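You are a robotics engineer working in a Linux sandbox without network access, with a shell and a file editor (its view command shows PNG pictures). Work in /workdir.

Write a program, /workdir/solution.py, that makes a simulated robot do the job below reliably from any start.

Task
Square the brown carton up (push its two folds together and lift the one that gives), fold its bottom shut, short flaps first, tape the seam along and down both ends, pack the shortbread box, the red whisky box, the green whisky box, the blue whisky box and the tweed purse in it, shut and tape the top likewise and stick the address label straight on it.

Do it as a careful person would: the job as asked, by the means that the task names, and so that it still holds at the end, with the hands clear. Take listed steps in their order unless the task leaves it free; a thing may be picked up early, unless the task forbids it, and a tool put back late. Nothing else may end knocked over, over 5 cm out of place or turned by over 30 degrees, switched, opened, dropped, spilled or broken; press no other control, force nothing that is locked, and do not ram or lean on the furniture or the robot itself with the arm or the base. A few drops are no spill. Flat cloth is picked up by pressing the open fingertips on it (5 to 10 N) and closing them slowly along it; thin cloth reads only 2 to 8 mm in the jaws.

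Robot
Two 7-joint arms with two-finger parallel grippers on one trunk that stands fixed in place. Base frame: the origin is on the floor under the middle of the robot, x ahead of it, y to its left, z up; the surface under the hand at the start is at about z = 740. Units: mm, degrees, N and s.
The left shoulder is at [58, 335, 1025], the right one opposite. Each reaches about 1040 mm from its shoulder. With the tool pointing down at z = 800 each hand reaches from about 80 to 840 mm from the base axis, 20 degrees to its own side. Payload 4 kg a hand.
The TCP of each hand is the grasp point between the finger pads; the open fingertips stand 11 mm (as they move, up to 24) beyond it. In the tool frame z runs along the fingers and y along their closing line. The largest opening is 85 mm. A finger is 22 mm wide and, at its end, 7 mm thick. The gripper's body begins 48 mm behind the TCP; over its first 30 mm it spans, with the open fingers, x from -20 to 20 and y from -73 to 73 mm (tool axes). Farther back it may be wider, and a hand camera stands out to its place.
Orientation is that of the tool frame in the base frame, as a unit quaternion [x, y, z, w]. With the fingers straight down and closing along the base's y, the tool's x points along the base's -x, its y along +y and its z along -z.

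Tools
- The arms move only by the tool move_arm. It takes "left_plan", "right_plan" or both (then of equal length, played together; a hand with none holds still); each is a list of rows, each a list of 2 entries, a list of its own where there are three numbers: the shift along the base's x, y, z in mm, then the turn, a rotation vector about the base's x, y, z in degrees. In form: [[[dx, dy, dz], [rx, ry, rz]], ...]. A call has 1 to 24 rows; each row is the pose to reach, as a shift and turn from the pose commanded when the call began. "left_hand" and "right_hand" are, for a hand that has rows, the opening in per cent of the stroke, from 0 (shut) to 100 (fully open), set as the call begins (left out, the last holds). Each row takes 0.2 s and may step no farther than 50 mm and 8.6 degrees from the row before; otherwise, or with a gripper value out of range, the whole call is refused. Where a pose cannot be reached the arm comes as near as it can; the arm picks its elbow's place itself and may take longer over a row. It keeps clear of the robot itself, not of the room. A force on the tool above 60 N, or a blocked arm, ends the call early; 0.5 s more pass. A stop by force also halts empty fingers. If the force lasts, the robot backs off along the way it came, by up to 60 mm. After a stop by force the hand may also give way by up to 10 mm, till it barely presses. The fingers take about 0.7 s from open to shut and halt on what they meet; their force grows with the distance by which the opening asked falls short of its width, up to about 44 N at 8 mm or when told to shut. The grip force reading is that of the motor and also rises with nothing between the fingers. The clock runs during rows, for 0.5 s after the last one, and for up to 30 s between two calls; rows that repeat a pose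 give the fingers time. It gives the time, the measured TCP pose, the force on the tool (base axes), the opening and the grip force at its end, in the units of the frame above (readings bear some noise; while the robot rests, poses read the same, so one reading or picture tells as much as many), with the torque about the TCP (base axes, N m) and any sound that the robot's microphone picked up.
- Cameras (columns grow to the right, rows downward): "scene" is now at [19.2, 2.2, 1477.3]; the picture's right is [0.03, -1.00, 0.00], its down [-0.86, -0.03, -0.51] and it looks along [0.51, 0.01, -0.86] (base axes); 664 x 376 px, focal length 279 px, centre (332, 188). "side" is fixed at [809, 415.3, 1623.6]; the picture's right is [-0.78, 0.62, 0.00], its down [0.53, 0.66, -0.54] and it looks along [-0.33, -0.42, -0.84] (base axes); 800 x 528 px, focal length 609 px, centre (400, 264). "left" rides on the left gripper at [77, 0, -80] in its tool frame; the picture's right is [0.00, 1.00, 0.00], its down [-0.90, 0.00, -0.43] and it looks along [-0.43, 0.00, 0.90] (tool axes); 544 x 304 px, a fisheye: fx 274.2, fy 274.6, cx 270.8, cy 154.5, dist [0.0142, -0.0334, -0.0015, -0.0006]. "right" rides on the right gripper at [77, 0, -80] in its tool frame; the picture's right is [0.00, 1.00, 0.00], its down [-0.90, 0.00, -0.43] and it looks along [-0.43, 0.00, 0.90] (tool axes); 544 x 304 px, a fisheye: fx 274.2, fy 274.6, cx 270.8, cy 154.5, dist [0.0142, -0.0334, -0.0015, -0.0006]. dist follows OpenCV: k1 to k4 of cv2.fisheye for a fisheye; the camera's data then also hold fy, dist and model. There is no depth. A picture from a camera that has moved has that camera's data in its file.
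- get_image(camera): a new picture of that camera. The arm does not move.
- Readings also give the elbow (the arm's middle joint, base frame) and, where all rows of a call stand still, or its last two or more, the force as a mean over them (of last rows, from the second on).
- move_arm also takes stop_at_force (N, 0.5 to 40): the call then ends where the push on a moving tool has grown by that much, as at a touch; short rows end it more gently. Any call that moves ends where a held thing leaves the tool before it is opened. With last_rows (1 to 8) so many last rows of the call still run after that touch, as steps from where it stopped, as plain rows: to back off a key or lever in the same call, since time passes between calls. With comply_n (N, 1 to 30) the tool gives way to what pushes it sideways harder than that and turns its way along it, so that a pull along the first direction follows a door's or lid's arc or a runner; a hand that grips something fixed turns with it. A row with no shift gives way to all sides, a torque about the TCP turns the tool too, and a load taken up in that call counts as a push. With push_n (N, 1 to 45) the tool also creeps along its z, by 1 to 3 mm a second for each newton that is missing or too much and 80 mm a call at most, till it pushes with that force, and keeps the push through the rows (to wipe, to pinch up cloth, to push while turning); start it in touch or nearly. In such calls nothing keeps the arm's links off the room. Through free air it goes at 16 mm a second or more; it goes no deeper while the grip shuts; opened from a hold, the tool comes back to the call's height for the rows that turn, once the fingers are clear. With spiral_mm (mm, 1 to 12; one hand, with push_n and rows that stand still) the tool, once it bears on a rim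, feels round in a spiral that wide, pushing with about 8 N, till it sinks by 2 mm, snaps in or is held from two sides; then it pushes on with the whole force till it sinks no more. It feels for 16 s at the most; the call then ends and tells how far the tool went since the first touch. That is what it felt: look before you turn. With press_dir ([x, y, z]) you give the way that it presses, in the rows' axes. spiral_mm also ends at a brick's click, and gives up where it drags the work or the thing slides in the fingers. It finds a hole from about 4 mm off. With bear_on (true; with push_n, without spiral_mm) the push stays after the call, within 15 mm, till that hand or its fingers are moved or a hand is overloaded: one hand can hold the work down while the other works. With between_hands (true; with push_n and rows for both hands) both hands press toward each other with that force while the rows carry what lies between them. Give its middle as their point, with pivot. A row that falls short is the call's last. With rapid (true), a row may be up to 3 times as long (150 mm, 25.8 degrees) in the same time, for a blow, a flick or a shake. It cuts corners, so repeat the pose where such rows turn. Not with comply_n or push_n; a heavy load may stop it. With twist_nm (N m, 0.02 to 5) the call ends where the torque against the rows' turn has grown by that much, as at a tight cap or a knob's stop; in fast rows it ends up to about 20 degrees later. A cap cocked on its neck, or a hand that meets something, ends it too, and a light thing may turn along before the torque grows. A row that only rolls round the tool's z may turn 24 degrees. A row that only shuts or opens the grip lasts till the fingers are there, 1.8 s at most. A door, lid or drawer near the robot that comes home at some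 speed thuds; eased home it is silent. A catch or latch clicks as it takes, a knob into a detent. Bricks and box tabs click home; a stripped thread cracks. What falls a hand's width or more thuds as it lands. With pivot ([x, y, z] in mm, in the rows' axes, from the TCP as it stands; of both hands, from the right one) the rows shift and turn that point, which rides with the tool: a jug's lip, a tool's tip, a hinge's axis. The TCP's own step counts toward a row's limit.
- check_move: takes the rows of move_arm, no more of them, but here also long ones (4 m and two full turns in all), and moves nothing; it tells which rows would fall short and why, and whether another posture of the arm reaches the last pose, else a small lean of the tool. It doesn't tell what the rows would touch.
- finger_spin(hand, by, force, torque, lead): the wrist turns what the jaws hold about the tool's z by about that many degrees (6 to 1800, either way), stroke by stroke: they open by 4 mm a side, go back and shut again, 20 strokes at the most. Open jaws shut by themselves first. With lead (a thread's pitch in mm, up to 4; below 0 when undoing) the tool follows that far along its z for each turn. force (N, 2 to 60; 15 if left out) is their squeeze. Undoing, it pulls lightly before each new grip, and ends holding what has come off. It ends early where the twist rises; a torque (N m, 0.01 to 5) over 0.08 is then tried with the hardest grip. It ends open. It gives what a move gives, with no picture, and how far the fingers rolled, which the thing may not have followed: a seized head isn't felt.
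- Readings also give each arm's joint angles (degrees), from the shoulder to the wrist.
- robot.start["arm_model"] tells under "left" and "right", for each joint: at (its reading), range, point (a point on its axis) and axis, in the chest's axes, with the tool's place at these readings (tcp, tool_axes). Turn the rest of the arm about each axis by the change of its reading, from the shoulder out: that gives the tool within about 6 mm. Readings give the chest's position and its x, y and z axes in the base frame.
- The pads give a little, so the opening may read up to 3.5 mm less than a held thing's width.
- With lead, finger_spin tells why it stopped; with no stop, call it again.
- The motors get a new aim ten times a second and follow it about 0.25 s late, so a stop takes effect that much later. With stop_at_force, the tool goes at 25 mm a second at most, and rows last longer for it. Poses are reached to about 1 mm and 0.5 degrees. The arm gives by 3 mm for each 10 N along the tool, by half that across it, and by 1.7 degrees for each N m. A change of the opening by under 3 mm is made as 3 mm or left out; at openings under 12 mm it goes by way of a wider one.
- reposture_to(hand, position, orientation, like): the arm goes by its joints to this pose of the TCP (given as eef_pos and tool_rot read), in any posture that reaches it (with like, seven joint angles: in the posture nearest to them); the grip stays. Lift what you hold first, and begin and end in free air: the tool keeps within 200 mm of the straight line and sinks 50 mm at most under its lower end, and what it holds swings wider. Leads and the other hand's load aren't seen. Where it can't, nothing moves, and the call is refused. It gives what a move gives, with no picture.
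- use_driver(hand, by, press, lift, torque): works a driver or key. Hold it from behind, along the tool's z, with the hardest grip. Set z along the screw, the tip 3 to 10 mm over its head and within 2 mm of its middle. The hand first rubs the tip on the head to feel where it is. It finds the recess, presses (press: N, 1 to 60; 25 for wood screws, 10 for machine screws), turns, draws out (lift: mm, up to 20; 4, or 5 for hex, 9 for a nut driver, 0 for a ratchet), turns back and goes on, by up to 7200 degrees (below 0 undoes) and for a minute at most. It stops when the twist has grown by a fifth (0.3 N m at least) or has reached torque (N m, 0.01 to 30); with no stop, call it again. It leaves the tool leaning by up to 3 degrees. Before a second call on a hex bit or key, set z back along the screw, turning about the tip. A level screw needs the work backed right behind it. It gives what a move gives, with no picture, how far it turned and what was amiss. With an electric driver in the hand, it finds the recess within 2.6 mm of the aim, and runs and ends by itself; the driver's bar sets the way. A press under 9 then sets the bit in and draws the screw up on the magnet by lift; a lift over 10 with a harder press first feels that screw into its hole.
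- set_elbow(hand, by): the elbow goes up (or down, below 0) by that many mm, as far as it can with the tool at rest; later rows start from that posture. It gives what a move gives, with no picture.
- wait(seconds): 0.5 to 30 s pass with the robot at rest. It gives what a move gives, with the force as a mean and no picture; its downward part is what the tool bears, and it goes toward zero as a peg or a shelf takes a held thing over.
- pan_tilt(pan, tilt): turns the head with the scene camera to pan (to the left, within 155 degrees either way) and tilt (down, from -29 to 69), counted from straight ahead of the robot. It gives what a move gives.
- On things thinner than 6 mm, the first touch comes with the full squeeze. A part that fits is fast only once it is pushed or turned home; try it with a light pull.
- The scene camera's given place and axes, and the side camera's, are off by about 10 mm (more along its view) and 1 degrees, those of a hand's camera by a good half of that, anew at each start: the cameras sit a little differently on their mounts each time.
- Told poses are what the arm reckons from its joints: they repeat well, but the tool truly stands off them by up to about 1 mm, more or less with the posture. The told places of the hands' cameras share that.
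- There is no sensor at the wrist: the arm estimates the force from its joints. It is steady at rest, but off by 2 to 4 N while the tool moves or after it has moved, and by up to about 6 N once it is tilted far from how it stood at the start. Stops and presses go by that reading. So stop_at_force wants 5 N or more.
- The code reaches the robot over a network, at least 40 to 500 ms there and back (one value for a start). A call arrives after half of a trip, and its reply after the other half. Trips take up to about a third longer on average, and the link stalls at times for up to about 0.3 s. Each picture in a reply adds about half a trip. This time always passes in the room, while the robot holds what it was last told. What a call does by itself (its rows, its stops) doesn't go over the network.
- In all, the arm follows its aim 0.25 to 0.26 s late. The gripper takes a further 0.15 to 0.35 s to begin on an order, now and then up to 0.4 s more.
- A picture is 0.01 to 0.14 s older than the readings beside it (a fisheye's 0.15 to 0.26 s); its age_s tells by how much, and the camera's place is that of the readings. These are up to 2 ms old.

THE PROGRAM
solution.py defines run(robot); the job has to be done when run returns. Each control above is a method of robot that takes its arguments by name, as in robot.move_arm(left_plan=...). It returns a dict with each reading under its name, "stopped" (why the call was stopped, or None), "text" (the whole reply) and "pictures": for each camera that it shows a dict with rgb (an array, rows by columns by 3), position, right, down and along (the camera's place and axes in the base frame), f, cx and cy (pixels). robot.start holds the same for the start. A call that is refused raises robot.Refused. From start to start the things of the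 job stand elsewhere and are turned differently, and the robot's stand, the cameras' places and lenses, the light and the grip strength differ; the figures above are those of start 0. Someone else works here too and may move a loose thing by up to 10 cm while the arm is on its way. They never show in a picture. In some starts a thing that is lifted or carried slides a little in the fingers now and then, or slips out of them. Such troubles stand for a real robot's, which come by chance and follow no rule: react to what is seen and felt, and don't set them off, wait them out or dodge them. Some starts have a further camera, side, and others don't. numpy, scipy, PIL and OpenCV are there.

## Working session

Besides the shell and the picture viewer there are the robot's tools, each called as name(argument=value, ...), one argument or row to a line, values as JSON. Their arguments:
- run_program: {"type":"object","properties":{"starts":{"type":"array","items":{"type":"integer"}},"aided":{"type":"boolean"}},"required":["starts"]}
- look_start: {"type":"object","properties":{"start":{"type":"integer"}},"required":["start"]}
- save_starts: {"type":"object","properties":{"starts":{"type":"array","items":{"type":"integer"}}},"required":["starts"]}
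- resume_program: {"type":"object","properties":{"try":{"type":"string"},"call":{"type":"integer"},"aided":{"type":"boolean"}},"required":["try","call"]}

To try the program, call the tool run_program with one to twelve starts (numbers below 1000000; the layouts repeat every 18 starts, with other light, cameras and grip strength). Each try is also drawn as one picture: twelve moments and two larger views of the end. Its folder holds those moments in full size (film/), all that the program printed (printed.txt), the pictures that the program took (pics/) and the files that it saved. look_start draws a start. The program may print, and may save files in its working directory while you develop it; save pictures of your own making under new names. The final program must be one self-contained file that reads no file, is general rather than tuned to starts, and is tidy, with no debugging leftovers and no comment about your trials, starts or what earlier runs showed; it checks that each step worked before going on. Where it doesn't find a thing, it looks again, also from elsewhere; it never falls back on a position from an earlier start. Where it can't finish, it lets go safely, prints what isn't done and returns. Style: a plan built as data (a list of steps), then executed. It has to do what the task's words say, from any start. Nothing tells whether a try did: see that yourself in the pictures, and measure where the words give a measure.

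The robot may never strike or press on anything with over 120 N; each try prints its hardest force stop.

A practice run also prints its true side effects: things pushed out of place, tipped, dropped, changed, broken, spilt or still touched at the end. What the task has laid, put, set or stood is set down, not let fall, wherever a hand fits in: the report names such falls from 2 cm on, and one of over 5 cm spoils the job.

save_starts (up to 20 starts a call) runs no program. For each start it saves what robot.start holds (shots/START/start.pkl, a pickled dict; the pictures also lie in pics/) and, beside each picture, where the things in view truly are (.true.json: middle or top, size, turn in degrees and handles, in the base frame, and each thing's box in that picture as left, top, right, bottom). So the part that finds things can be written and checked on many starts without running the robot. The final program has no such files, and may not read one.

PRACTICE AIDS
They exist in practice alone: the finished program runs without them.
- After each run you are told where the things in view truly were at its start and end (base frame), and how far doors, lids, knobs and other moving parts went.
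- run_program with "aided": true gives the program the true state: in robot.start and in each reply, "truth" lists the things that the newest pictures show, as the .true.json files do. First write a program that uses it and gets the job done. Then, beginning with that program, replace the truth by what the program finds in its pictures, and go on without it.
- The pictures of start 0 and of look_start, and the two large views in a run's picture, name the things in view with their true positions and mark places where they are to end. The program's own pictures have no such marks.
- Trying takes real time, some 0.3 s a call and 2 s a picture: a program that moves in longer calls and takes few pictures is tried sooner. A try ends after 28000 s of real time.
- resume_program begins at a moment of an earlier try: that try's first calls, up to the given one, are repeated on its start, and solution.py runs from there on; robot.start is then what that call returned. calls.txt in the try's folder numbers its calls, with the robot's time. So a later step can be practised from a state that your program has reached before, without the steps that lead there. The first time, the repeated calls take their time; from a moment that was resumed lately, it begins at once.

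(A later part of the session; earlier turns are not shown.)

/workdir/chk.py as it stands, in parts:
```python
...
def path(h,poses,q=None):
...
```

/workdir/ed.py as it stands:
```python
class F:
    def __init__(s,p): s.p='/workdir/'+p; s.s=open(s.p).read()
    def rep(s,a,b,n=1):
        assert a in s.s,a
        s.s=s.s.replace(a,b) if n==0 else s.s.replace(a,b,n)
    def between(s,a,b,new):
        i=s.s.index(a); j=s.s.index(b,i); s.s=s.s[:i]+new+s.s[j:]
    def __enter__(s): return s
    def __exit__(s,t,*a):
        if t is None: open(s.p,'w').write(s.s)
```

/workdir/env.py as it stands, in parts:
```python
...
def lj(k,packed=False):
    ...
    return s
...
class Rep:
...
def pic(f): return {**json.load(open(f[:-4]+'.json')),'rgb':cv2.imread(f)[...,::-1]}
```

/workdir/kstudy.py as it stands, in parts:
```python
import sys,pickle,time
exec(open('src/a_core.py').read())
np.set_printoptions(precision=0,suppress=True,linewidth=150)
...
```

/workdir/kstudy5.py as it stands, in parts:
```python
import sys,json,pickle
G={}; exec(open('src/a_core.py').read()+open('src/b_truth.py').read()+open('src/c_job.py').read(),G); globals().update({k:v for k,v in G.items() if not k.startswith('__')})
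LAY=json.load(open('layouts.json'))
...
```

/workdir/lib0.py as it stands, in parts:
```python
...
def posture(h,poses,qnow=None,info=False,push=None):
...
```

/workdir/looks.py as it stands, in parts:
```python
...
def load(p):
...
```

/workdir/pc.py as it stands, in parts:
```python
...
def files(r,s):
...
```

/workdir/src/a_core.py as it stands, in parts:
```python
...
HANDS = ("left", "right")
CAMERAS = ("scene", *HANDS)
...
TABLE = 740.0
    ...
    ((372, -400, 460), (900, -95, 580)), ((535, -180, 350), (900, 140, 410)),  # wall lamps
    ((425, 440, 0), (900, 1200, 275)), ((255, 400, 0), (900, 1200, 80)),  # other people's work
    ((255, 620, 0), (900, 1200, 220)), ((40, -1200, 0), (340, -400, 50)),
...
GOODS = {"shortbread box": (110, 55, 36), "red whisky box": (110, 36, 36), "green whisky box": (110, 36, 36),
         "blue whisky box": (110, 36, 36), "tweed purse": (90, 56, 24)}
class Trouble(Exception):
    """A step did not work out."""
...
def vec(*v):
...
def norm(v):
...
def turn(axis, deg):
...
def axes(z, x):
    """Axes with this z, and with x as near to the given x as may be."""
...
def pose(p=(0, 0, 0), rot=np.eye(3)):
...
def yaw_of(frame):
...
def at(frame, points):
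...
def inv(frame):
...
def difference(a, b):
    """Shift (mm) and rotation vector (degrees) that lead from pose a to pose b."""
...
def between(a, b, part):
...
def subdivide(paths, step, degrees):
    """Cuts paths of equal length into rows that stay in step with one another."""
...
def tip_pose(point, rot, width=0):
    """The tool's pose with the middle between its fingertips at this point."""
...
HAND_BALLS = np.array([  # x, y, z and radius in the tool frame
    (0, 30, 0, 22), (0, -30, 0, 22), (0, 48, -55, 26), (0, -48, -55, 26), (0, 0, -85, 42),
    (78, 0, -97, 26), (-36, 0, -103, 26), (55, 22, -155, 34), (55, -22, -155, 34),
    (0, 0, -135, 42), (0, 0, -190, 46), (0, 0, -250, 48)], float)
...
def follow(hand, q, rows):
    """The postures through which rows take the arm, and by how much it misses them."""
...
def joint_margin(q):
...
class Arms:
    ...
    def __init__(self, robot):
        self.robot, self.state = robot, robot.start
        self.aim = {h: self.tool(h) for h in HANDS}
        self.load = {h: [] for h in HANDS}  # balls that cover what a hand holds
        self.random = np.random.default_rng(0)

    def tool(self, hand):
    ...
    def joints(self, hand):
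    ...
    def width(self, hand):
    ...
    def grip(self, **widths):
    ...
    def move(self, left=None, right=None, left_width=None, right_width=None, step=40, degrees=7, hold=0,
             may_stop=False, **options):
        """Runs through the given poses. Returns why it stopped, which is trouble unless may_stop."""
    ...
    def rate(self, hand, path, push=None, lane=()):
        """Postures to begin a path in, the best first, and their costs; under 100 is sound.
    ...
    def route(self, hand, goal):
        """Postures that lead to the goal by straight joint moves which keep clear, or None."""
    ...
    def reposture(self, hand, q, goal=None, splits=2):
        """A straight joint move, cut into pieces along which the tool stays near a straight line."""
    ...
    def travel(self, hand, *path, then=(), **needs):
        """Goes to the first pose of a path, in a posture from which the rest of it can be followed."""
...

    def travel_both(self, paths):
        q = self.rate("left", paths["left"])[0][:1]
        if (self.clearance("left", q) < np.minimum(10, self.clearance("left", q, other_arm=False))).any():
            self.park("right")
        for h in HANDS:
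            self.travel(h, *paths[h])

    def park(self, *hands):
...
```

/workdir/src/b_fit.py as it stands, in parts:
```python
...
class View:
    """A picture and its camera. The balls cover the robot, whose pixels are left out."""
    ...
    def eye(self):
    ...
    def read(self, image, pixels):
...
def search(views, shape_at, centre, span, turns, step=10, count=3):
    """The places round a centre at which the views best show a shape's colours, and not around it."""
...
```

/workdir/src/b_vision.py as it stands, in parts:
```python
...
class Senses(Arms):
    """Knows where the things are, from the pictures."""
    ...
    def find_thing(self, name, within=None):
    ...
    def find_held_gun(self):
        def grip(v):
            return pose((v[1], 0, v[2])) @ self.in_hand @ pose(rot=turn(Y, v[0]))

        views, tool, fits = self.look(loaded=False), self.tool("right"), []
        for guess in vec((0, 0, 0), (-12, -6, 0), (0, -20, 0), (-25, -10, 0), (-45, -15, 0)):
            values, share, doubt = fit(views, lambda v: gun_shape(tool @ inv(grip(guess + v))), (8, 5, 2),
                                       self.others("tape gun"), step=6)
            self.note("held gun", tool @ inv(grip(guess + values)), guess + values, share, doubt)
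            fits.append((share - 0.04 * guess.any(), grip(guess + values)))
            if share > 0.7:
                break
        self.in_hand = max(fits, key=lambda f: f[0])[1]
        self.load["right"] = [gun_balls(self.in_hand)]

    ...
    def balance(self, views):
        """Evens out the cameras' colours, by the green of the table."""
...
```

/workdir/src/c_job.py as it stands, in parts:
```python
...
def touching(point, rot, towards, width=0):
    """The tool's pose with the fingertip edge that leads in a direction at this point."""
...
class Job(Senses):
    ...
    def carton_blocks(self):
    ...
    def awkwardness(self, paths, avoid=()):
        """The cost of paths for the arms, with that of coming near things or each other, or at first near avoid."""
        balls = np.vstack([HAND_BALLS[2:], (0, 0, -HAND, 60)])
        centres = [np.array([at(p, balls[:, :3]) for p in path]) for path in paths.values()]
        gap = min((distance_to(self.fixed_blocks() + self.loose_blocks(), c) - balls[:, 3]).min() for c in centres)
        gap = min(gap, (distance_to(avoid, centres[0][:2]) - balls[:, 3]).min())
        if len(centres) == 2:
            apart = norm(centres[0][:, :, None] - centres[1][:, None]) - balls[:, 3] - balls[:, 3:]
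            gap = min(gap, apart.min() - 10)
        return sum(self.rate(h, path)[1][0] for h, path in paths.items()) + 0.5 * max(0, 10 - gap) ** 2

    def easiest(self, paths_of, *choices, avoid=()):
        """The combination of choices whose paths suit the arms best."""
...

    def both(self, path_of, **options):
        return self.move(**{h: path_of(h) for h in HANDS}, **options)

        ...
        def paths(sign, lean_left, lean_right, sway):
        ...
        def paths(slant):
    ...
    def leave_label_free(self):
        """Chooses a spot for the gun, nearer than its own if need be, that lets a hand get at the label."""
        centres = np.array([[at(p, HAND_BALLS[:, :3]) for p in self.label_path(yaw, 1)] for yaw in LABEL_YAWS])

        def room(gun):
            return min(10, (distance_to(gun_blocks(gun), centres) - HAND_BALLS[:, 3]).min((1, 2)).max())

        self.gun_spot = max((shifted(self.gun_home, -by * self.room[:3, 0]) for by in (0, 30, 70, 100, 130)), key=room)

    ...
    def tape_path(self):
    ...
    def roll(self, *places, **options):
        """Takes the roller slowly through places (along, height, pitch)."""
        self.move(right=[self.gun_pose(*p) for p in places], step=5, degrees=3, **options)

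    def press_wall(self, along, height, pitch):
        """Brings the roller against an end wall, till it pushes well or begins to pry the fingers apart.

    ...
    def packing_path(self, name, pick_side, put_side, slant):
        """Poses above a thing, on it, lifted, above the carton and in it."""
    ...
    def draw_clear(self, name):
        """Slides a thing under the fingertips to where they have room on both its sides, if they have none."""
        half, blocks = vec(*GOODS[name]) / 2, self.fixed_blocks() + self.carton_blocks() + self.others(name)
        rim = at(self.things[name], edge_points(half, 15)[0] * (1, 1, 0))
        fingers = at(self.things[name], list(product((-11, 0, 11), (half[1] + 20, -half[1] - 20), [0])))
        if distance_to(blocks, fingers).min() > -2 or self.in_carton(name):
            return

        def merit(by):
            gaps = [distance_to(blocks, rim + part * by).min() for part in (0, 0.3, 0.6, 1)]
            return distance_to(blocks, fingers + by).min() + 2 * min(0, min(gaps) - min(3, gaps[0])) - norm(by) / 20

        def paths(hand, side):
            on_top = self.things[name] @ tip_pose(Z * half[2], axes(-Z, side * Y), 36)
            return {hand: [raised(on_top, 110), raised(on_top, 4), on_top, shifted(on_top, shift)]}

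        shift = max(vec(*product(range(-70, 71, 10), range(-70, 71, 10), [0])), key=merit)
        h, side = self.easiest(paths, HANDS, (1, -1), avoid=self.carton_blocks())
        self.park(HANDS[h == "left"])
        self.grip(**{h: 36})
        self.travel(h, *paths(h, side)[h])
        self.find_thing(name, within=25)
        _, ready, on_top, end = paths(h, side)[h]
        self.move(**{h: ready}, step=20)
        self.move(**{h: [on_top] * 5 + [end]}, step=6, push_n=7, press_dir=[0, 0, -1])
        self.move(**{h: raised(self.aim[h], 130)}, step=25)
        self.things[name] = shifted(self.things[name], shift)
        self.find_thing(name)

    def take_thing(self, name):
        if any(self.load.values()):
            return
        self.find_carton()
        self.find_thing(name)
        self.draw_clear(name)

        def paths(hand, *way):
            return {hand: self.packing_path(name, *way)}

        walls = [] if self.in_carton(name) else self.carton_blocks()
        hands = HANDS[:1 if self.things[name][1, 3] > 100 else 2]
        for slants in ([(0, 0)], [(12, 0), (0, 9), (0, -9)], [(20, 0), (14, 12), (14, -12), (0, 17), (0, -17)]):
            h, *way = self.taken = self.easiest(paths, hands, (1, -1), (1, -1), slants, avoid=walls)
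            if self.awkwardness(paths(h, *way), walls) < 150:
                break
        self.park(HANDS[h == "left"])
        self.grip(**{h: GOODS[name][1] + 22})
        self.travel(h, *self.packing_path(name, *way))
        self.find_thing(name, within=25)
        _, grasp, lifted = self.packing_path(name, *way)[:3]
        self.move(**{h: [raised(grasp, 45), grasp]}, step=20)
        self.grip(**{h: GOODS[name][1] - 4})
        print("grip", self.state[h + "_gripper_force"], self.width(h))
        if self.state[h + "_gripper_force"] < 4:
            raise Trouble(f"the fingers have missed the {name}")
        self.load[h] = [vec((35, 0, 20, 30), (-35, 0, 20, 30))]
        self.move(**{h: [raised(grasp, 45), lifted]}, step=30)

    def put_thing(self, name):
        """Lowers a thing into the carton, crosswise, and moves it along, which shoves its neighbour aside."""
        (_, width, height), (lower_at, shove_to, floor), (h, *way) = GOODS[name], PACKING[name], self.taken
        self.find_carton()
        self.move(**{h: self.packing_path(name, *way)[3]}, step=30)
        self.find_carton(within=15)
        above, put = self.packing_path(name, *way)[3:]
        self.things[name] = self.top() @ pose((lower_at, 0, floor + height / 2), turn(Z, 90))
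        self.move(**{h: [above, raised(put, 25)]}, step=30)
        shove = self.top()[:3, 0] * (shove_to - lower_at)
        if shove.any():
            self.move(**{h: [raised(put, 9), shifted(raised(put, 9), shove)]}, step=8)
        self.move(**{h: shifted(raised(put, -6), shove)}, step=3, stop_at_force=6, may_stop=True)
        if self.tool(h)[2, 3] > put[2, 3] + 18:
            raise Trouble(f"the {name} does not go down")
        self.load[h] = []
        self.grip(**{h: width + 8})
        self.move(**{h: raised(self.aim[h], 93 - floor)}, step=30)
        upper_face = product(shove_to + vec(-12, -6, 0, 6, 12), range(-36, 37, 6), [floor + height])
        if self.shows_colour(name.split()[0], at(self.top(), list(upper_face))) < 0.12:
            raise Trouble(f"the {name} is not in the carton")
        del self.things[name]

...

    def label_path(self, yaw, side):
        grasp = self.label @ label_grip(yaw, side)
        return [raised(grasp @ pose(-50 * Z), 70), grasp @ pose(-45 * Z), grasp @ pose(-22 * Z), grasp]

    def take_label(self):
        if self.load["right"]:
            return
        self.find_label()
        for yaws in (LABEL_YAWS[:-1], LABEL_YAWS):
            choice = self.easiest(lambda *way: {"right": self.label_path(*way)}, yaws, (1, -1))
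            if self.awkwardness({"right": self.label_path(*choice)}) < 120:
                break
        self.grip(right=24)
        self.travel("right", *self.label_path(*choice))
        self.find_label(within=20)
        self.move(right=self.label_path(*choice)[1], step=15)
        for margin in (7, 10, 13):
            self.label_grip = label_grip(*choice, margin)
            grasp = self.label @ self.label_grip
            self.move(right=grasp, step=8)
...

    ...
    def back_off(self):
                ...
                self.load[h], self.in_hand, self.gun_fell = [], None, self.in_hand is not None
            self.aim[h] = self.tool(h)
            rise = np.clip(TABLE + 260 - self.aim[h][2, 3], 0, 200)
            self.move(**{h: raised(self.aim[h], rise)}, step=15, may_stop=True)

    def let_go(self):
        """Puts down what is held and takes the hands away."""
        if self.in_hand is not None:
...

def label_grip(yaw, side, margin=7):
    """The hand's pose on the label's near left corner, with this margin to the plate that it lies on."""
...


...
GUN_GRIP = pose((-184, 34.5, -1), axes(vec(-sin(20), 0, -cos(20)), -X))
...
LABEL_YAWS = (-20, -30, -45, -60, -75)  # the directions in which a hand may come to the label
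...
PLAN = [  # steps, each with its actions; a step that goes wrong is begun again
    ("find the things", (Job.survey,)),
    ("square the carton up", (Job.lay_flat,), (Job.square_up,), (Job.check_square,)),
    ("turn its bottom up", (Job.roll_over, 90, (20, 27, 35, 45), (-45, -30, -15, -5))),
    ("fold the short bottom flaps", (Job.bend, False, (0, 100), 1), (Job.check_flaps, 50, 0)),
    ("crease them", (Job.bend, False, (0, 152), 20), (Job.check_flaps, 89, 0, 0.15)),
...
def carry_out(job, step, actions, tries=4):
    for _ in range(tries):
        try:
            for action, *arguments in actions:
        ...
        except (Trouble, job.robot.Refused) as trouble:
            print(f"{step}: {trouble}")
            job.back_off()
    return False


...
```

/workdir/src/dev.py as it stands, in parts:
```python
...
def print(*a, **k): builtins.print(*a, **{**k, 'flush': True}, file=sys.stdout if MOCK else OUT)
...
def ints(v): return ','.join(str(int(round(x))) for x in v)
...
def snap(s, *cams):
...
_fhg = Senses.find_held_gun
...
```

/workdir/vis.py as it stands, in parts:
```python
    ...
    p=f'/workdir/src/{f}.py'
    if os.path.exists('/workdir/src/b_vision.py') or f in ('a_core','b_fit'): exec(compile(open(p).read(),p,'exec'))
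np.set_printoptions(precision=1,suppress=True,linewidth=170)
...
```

View /workdir/v/a.png

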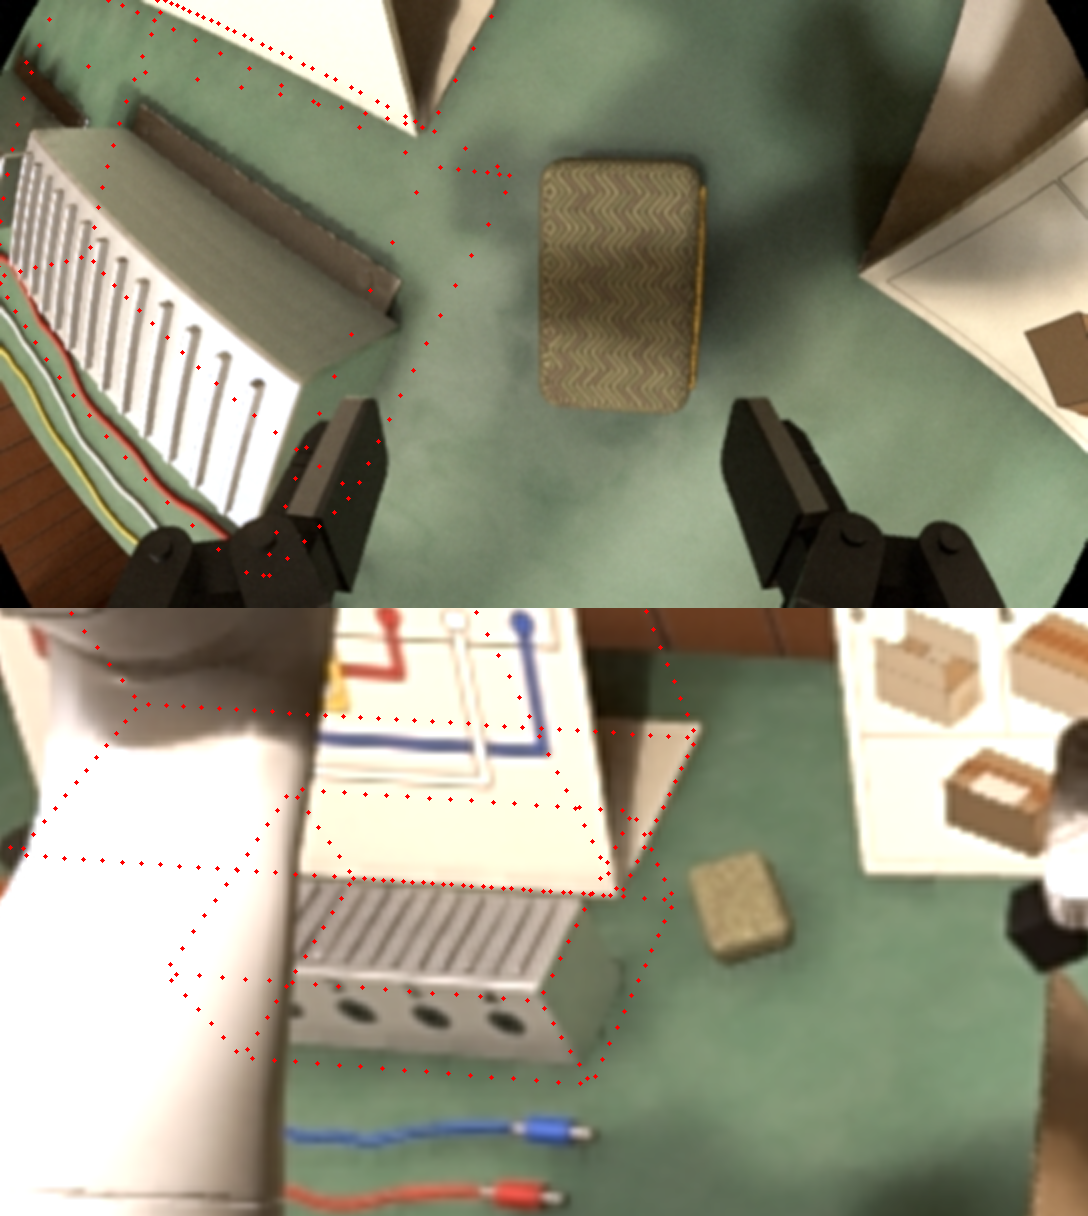

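```bash
cd /workdir && cat > e.py <<'EOF'
from ed import F
with F('src/a_core.py') as f:
    f.rep("((255, 400, 0), (900, 1200, 80))","((260, 393, 0), (365, 1200, 80))")
    f.rep('''    def travel_both(''','''    def reach(self, hand, *path):
        """Like travel, but straight if the arm can follow the whole path from its present posture."""
        track, miss = follow(hand, self.joints(hand), subdivide([[self.aim[hand], *path]], 45, 9)[0])
        if miss < 3 and joint_margin(track).min() > 0 and not self.setbacks:
            self.move(**{hand: path[0]}, step=30)
        else:
            self.travel(hand, *path)

    def travel_both(''')
    f.rep("        self.random = np","        self.setbacks = 0  # how often the present step has gone wrong\n        self.random = np")
with F('src/c_job.py') as f:
    f.rep('''        return sum(self.rate(h, path)[1][0] for h, path in paths.items()) + 0.5 * max(0, 10 - gap) ** 2
''','''        turns = [norm(difference(*leg)[1]) for path in paths.values() for leg in zip(path, path[1:])]
        cost = 0.5 * max(0, 10 - gap) ** 2 + 3 * max(0, max(turns, default=0) - 110)
        return cost + sum(self.rate(h, path)[1][0] for h, path in paths.items())
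''')
    f.rep('''        def paths(hand, side):
            on_top = self.things[name] @ tip_pose(Z * half[2], axes(-Z, side * Y), 36)
''','''        def paths(hand, side, lean):
            on_top = self.things[name] @ touching(Z * half[2], axes(-Z, side * Y) @ turn(Y, lean), -Z, 36)
''')
    f.between("        h, side = self.easiest(paths, HANDS, (1, -1), avoid","        self.move(**{h: ready}",'''        h, *way = self.plainest(paths, HANDS, (1, -1), ([0], (20, -20)), avoid=self.carton_blocks())
        if self.awkwardness(paths(h, *way), self.carton_blocks()) > 300:
            return
        self.park(HANDS[h == "left"])
        self.grip(**{h: 36})
        self.travel(h, *paths(h, *way)[h])
        self.find_thing(name, within=25)
        _, ready, on_top, end = paths(h, *way)[h]
''')
    f.rep('''    def both(self''','''    def plainest(self, paths_of, *choices, avoid=(), limit=150):
        """Like easiest, but the last choice comes in groups, of which a later one is only for need."""
        for group in choices[-1]:
            choice = self.easiest(paths_of, *choices[:-1], group, avoid=avoid)
            if self.awkwardness(paths_of(*choice), avoid) < limit:
                return choice
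        return self.easiest(paths_of, *choices[:-1], [c for group in choices[-1] for c in group], avoid=avoid)

    def both(self''')
    f.between("        for slants in ([(0, 0)]","        self.park(HANDS[h == \"left\"])\n        self.grip(**{h: GOODS",'''        slants = [(0, 0)], [(12, 0), (0, 9), (0, -9)], [(20, 0), (14, 12), (14, -12), (0, 17), (0, -17)]
        h, *way = self.taken = self.plainest(paths, hands, (1, -1), (1, -1), slants, avoid=walls)
''')
    f.rep("        self.move(**{h: self.packing_path(name, *way)[3]}, step=30)\n","        self.reach(h, *self.packing_path(name, *way)[3:])\n")
    f.between("        for yaws in (LABEL_YAWS[:-1]","        self.grip(right=24)",'''        choice = self.plainest(lambda *way: {"right": self.label_path(*way)},
                               (1, -1), (LABEL_YAWS[:-1], LABEL_YAWS[-1:]), limit=120)
''')
    f.rep("def label_path(self, yaw, side):\n        grasp = self.label @ label_grip(yaw, side)","def label_path(self, side, yaw):\n        grasp = self.label @ label_grip(side, yaw)")
    f.rep("def label_grip(yaw, side,","def label_grip(side, yaw,")
    f.rep("self.label_path(yaw, 1)","self.label_path(1, yaw)")
    f.rep('''    for _ in range(tries):
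        try:''','''    job.setbacks = 0
    for _ in range(tries):
        try:''')
    f.rep('''            print(f"{step}: {trouble}")
''','''            print(f"{step}: {trouble}")
            job.setbacks += 1
''')
EOF
python e.py; grep -n "label_grip(\|label_path(" src/*.py | cut -c1-140
```

```text
src/c_job.py:475:        centres = np.array([[at(p, HAND_BALLS[:, :3]) for p in self.label_path(1, yaw)] for yaw in LABEL_YAWS])
src/c_job.py:674:    def label_path(self, side, yaw):
src/c_job.py:675:        grasp = self.label @ label_grip(side, yaw)
src/c_job.py:682:        choice = self.plainest(lambda *way: {"right": self.label_path(*way)},
src/c_job.py:685:        self.travel("right", *self.label_path(*choice))
src/c_job.py:687:        self.move(right=self.label_path(*choice)[1], step=15)
src/c_job.py:689:            self.label_grip = label_grip(*choice, margin)
src/c_job.py:698:        self.move(right=self.label_path(*choice)[1], step=8)
src/c_job.py:765:def label_grip(side, yaw, margin=7):
```

```bash
cd /workdir && cat > t.py <<'EOF'
import glob,re
for d in sorted(glob.glob('/workdir/runs/069_start*')):
    T=open(d+'/log.txt').read()
    for m in re.finditer(r'-- tape \d+\n(.*?)\n-- ',T,re.S):
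        w=[re.findall(r' w(\d+)',l)[1] for l in m.group(1).split('\n') if l[0].isdigit()]
        print(d[-2:],' '.join(w))
EOF
python t.py; grep -h "left the tool" runs/06[2389]_start*/log.txt | grep "right hand" | sed -E 's/^([0-9]+) l[^r]* r([^ ]*) F[^ ]* w([0-9]+).*row ([0-9]+).*/\1:\2,w\3,row\4/' | tr '\n' ' '
```

```text
11 22 22 22 22 22 22 22 22 22 22 22 22 22 22 22 22 22 24 24 25 22 22
11 22 22 22 22 22 22 22 22 22 22 22 22 22 22 22 22 22 22 22 22 22 24 22 22
11 22 22 22 22 22 23 22 22 22 22 22 22 22 22 22 22 22 22 22 22 22 23 24 22 22
12 22 22 22 22 22 22 22 22 22 22 22 22 22 22 22 22 22 22 22 22 23 22 22
12 22 22 22 22 22 22 22 22 22 22 22 22 22 22 22 22 22 22 24 22 22
13 22 22 22 22 22 23 22 22 22 22 22 22 22 22 22 22 22 22 22 22 22 22 24 22 22
36 22 22 22 22 22 22 22 22 22 22 22 22 22 22 22 22 22 22 22 22 22 23 22 22
36 22 22 22 22 22 22 22 22 22 22 22 22 22 22 22 22 22 22 22 22 23 22 22
37 22 22 22 22 22 22 22 22 22 22 22 22 22 22 22 22 22 22 22 22 23 22 22
37 22 22 22 22 22 22 22 22 22 22 22 22 22 22 22 22 22 22 22 22 22 22 22 22 22 22
37 22 22 22 22 22 22 22 22 22 22 22 22 22 22 22 22 22 22 22 22 22 23 22 22
t4 22 22 22 22 22 22 22 22 22 22 22 22 22 22 22 22 22 22 22 22 22 22 22 22 22
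t4 22 22 22 22 22 22 22 22 22 22 22 22 22 22 22 22 22 22 22 22 22 22 22 22
41 22 22 22 22 22 22 22 22 22 22 22 22 22 22 22 22 22 22 22 22 22 22 22
41 22 22 22 22 22 22 22 22 22 22 22 22 22 22 22 22 22 22 22 22 22 22 22 22
42 22 22 22 22 22 22 22 22 22 22 22 22 22 22 22 22 22 22 22 22 22 22 22 22 22
42 22 22 22 22 22 22 22 22 22 22 22 22 22 22 22 22 22 22 22 22 22 22 22
43 22 22 22 22 22 22 22 22 22 22 22 22 22 22 22 22 22 22 22 22 22 22 22 22
44 22 22 22 22 22 22 22 22 22 22 22 22 22 22 22 22 22 22 22 22 22 22 22 22
44 22 22 22 22 22 22 22 22 22 22 22 22 22 22 22 22 22 22 22 22 22 22 22 22 22
46 22 22 22 22 22 22 22 22 22 22 22 22 22 22 22 22 22 22 22 22 22 23 22 22
46 22 22 22 22 22 23 22 22 22 22 22 22 22 22 22 22 22 22 22 22 22 22 23 23 22 22
70:503,170,863,w40,row6 61:558,-87,863,w39,row6 263:509,-218,848,w85,row4 67:445,-12,904,w41,row6 77:499,-68,903,w42,row4 78:499,-69,903,w42,row3 72:459,-136,904,w41,row3 615 l598,72,999 F2,1,1 w0 r619,-91,1028 F-2,2,2 w0 Bt90 Bw92 C[464,142,792]y8t90 Ft90 G[608,-51,789]y-158t90 Lt90 Rb90 Rt90 Rw88 s[399,54,765]y99t0 t[508,67,795]y-83t0 w[443,59,799]y-82t6 w[462,62,761]y98t0 w[517,70,765]y-82t0 ['stopped (right hand): the held thing left the tool'] q 4,56,-78,64,-111,-96,86 -18,52,-17,97,92,-76,-48 78:506,74,859,w50,row6 65:387,54,904,w40,row3 75:432,22,903,w41,row3 81:431,60,885,w38,row3 246:522,-102,893,w0,row13 99:479,-64,801,w38,row3 123:490,-62,779,w37,row5 66:445,-14,904,w41,row3 67:445,-15,904,w41,row3 68:445,-14,904,w41,row2 72:458,-135,904,w41,row3 80:503,51,877,w39,row3 66:557,83,863,w40,row6 193:549,-192,891,w0,row18 74:438,20,903,w41,row4 215 l369,49,1044 F0,2,-1 w0 r529,-156,1074 F4,3,0 w0 Bb51 Bw93 C[363,57,866]y-152t90 Fb50 Ft-0 Lb90 Lw87 Rb90 Rw87 s[515,255,758]y-69t0 t[670,10,752]y10t0 w[335,237,758]y-129t0 w[346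,154,758]y8t0 w[660,213,758]y98t0 ['stopped (right hand): the held thing left the tool'] q -14,60,-121,105,65,92,141 -34,76,-54,73,-44,93,120 387:425,-183,801,w85,row3 165:440,1,903,w42,row3 166:440,0,903,w42,row3 167:441,0,903,w42,row2 168:441,-1,904,w41,row1 81:467,114,863,w40,row6 78:451,-98,904,w42,row3 79:451,-98,904,w41,row3 649:684,-145,827,w3,row6 79:414,107,863,w40,row6 297:424,-54,848,w85,row3 316:423,-54,801,w85,row3 628:465,173,802,w85,row3 82:454,163,863,w40,row6 650:711,-119,828,w3,row4 78:513,-91,866,w40,row6 291:509,-217,847,w85,row4 109:434,167,862,w39,row6 679:701,-147,827,w4,row4 79:508,86,862,w39,row6 292:508,-70,847,w85,row4 73:436,28,903,w41,row3 831:449,-193,789,w0,row24 260:421,-305,845,w0,row18 309:429,-186,846,w85,row3 78:440,-5,903,w42,row3 79:440,-5,903,w41,row4 82:454,161,863,w40,row6 78:467,-16,866,w40,row6 81:422,26,863,w40,row6 412:389,-106,802,w85,row3 109:435,165,866,w32,row6 80:444,55,862,w40,row6 81:489,-27,879,w39,row5 110:450,-201,866,w85,row3 302:451,-168,845,w85,row3 322:448,-167,801,w85,row3 658 l425,101,932 F1,-2,-1 w0 r565,-271,1055 F-3,-3,-1 w0 Bt90 C[417,80,792]y20t90 Fb90 Ft90 Lt90 Lw87 Rb90 Rt90 Rw87 s[373,-18,765]y110t0 t[474,23,795]y-69t0 w[414,-3,799]y-70t6 w[433,6,761]y-70t0 w[484,23,765]y-70t0 ['heard: thud', 'stopped (right hand): the held thing left the tool'] q -42,46,-85,124,54,29,115 -52,77,-67,73,-25,82,122 76:451,-71,864,w40,row6 628 l477,136,844 F-2,0,0 w85 r533,-246,1072 F-2,4,5 w0 Bt52 C[483,79,792]y7t90 Fb90 Ft51 Lb90 Lt88 Lw89 Rt88 Rw89 s[414,-7,765]y98t0 t[518,4,794]y-82t6 w[457,0,799]y-82t6 w[477,0,762]y97t0 w[529,6,765]y-83t6 ['heard: thud', 'stopped (right hand): the held thing left the tool'] q -18,40,-26,116,-50,31,126 -50,72,-56,81,-41,85,145 82:499,68,862,w40,row6 80:458,145,863,w39,row6 555:399,-165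,895,w0,row18 571:368,-151,858,w0,row14 
```

```bash
cd /workdir && cat > e.py <<'EOF'
from ed import F
with F('src/c_job.py') as f:
    f.rep('''step=5, degrees=3, **options)
''','''step=5, degrees=3, **options)
        if self.width("right") > (32 if places[-1][2] > 110 else 26):
            raise Trouble("the gun has caught on the carton")
''')
    f.rep('''            self.aim[h] = self.tool(h)
            rise = np.clip(TABLE + 260 - self.aim[h][2, 3], 0, 200)
''','''            self.aim[h] = self.tool(h)
            if not self.load[h] and 1.5 < self.width(h) < 12:
                self.move(**{h: self.aim[h], h + "_width": 24}, hold=3, may_stop=True)
            clear = TABLE + (370 if self.load[h] and self.in_hand is not None else 260)
            rise = np.clip(clear - self.aim[h][2, 3], 0, 200)
''')
with F('src/b_vision.py') as f:
    f.rep("for guess in vec((0, 0, 0), (-12, -6, 0), (0, -20, 0), (-25, -10, 0), (-45, -15, 0)):","for guess in vec(*[(0, -slide, 0) for slide in range(0, 90, 21)], (-12, -6, 0), (-25, -10, 0), (-45, -15, 0)):")
EOF
python e.py; python mk.py; cat > t.py <<'EOF'
exec(open('/workdir/env.py').read())
from pc import files
F=files(71,55); j=lj(1,True); j.in_hand=GUN_GRIP; j.mounts={c:np.eye(4) for c in CAMERAS}; j.gains={c:np.ones(3) for c in CAMERAS}; j.robot=Rep({})
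Senses.note=lambda s,n,p,v,sh,d: print(v,round(sh,2))
for calls in ((615,617),(637,639)):
    P=[pic(F[c]) for c in calls]; cam=pose(P[1]['position'],axes(vec(*P[1]['along']),vec(*P[1]['right']))); tool=cam@inv(pose((77,0,-80),axes(vec(-.43,0,.9),Y)))
    balls=np.c_[at(tool,HAND_BALLS[:,:3]),HAND_BALLS[:,3]]
    V=[View('scene',P[0],balls,np.eye(4),np.ones(3)),View('right',P[1],balls[:2],np.eye(4),np.ones(3))]
    j.balance(V+[View(c,pic(f'/workdir/runs/071_start55/pics/0{n}_{c}.png'),balls[:0],np.eye(4),np.ones(3)) for c in HANDS for n in [[os.path.basename(f)[1:3] for f in F.values() if c in f][0]]])
    j.look=lambda loaded: V; j.tool=lambda h: tool; j.in_hand=GUN_GRIP; _fhg(j); print(difference(GUN_GRIP,j.in_hand))
EOF
python t.py
```

```text
[0.5 3.8 2.9] 0.65
[  0.4 -18.9   3.2] 0.59
[  0.2 -39.5   3.3] 0.5
[ -0.1 -62.2   2.1] 0.36
[ -0.9 -79.8   0.4] 0.38
[ 0.6 -1.4  3.1] 0.64
[ -3.8 -10.4   0.2] 0.41
[-41.2 -14.4  -0.3] 0.13
(array([3.8, 0. , 2.9]), array([0. , 0.5, 0. ]))
[ 8.2 -0.1  0.5] 0.16
[ -8.5 -25.4   0.3] 0.17
[ -1.4 -40.7   0.2] 0.27
[  5.  -63.3  -0. ] 0.38
[ -7.  -85.2   0.2] 0.25
[-9.1 -5.8 -0.1] 0.17
[-10.   -9.   -0.6] 0.2
[-44.9 -14.9   0.1] 0.09
(array([-63.3,   0. ,  -0. ]), array([0., 5., 0.]))
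```

```bash
cd /workdir && cat > mock3.sh <<'EOF'
#!/bin/bash
# mock3.sh WILD seeds... : noisy mock on all layouts -> /tmp/m3.txt
export OMP_NUM_THREADS=1 OPENBLAS_NUM_THREADS=1 WILD=$1; shift
for s in "$@"; do for k in ${KS:-$(seq 0 17)}; do echo $s $k; done; done | xargs -P 2 -L 1 bash -c 'SEED=$0 D=/tmp/mock_$0_$1 python /workdir/mock.py $1' > /tmp/m3.txt 2>&1
grep TROUBLE /tmp/m3.txt | sed -E 's/ [a-z0-9]+\{.*//' | cut -c1-200; wc -l /tmp/m3.txt
EOF
chmod +x mock3.sh; ./mock3.sh 1 2 3 4
```

```text
Still running in the background as job /tmp/bash_jobs.1000/3e4a0a9f0c43 (pid 11405).
```

```bash
cd /workdir && cat /tmp/bash_jobs.1000/3e4a0a9f0c43/stdout; cat > m3.py <<'EOF'
# worst items of /tmp/m3.txt
import re,collections
D=collections.defaultdict(list)
for l in open('/tmp/m3.txt'):
    for step,body in re.findall(r'(\w+)\{(.*?)\}',l):
        for k,v,w in re.findall(r'(\w+)=(-?\d+)@(\S+)',body):
            v=int(v)
            if v<{'J':1,'r':-3,'a':0,'h':-15,'t':0}[k[0]] and not re.search(r'/2[23]$',w) : D[re.sub(r'\d','',step),k,re.sub(r'^-?\d+','',w)].append(f'{l.split()[0]}:{v}')
for k,v in sorted(D.items()): print(*k,len(v),*v[:9])
EOF
python m3.py
```

```text
54 /tmp/m3.txt
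bottomup Jr j4 3 5/3:0 6/3:0 17/3:0
bottomup roomr b7/21 1 17/2:-14
bottomup roomr b7/8 3 5/2:-23 5/3:-9 5/4:-7
pack Jl j4 1 6/4:-3
pack rooml b4/11 2 13/2:-6 13/4:-10
pack rooml b4/13 1 8/4:-13
short roomr b7/9 1 5/2:-9
spread Jr j4 2 5/2:-1 5/4:-1
tape roomr b10/26 1 5/4:-7
upright Jr j4 3 5/2:-2 5/3:-1 5/4:-2
```

```bash
cd /workdir && cat > pre3.py <<'EOF'
# deliberate mid-air drop of the gun on the way to the top's taping
_ready = Job.tape_ready
def tape_ready(s):
    if s.carton[2, 2] > 0 and not getattr(s, 'dropped', 0):
        s.dropped = 1; f = (s.robot.start['left_eef_pos'][0] * 7.3) % 1
        q = s.rate('right', s.tape_path())[0][0]; legs = s.route('right', q)
        if legs and len(legs) == 1: s.reposture('right', s.joints('right') * (1 - f) + q * f)
        print('DROP', s.robot.n, round(f, 2)); s.move(right=s.aim['right'], right_width=32, hold=6, may_stop=True); s.move(right=s.aim['right'], right_width=0, hold=3, may_stop=True)
        raise Trouble('test drop')
    _ready(s)
for k, (step, *acts) in enumerate(PLAN): PLAN[k] = (step, *[(tape_ready,) if a[0] is _ready else a for a in acts])
_fetch = Job.fetch_gun
def fetch(s):
    print('fetch', s.robot.n, ints((inv(s.room) @ s.gun)[:2, 3]), ints(s.gun[2, 1:3]), round(yaw_of(s.gun))); s.snap('side'); _fetch(s); s.snap('side')
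Job.fetch_gun = fetch
EOF
python mk.py pre=/workdir/pre3.py; python undef.py | grep -v LOG; cat o.sh
```

```text
undefined self top
unused __getattr__
unused _easiest
unused optimize
unused os
#!/bin/bash
# o.sh run[.start]: compact out.txt
r=${1%.*}; s='*'; [[ $1 == *.* ]] && s=${1#*.}
for d in runs/$(printf %03d $r)_start$s; do echo "### $d"; python - $d/out.txt <<'P'
import sys,re
t=open(sys.argv[1]).read()
t=re.sub(r'== (\w+) from call (\d+) t=\S+',r'|\1@\2',t)
t=re.sub(r'(wall [^\n]*\n)+',lambda m:'wall '+' '.join(l.split(' [')[0][5:].replace('.0 ',':',1).replace(' ','/') for l in m.group(0).strip().split('\n') if float(l.split()[2])>5.5 or abs(float(l.split()[1]))<114 or float(l.split()[3])>.6)+'\n',t)
t=re.sub(r'\s+',' ',t).replace('[ ','[').replace('. ',' ').replace('.]',']')
print(t)
P
done
```

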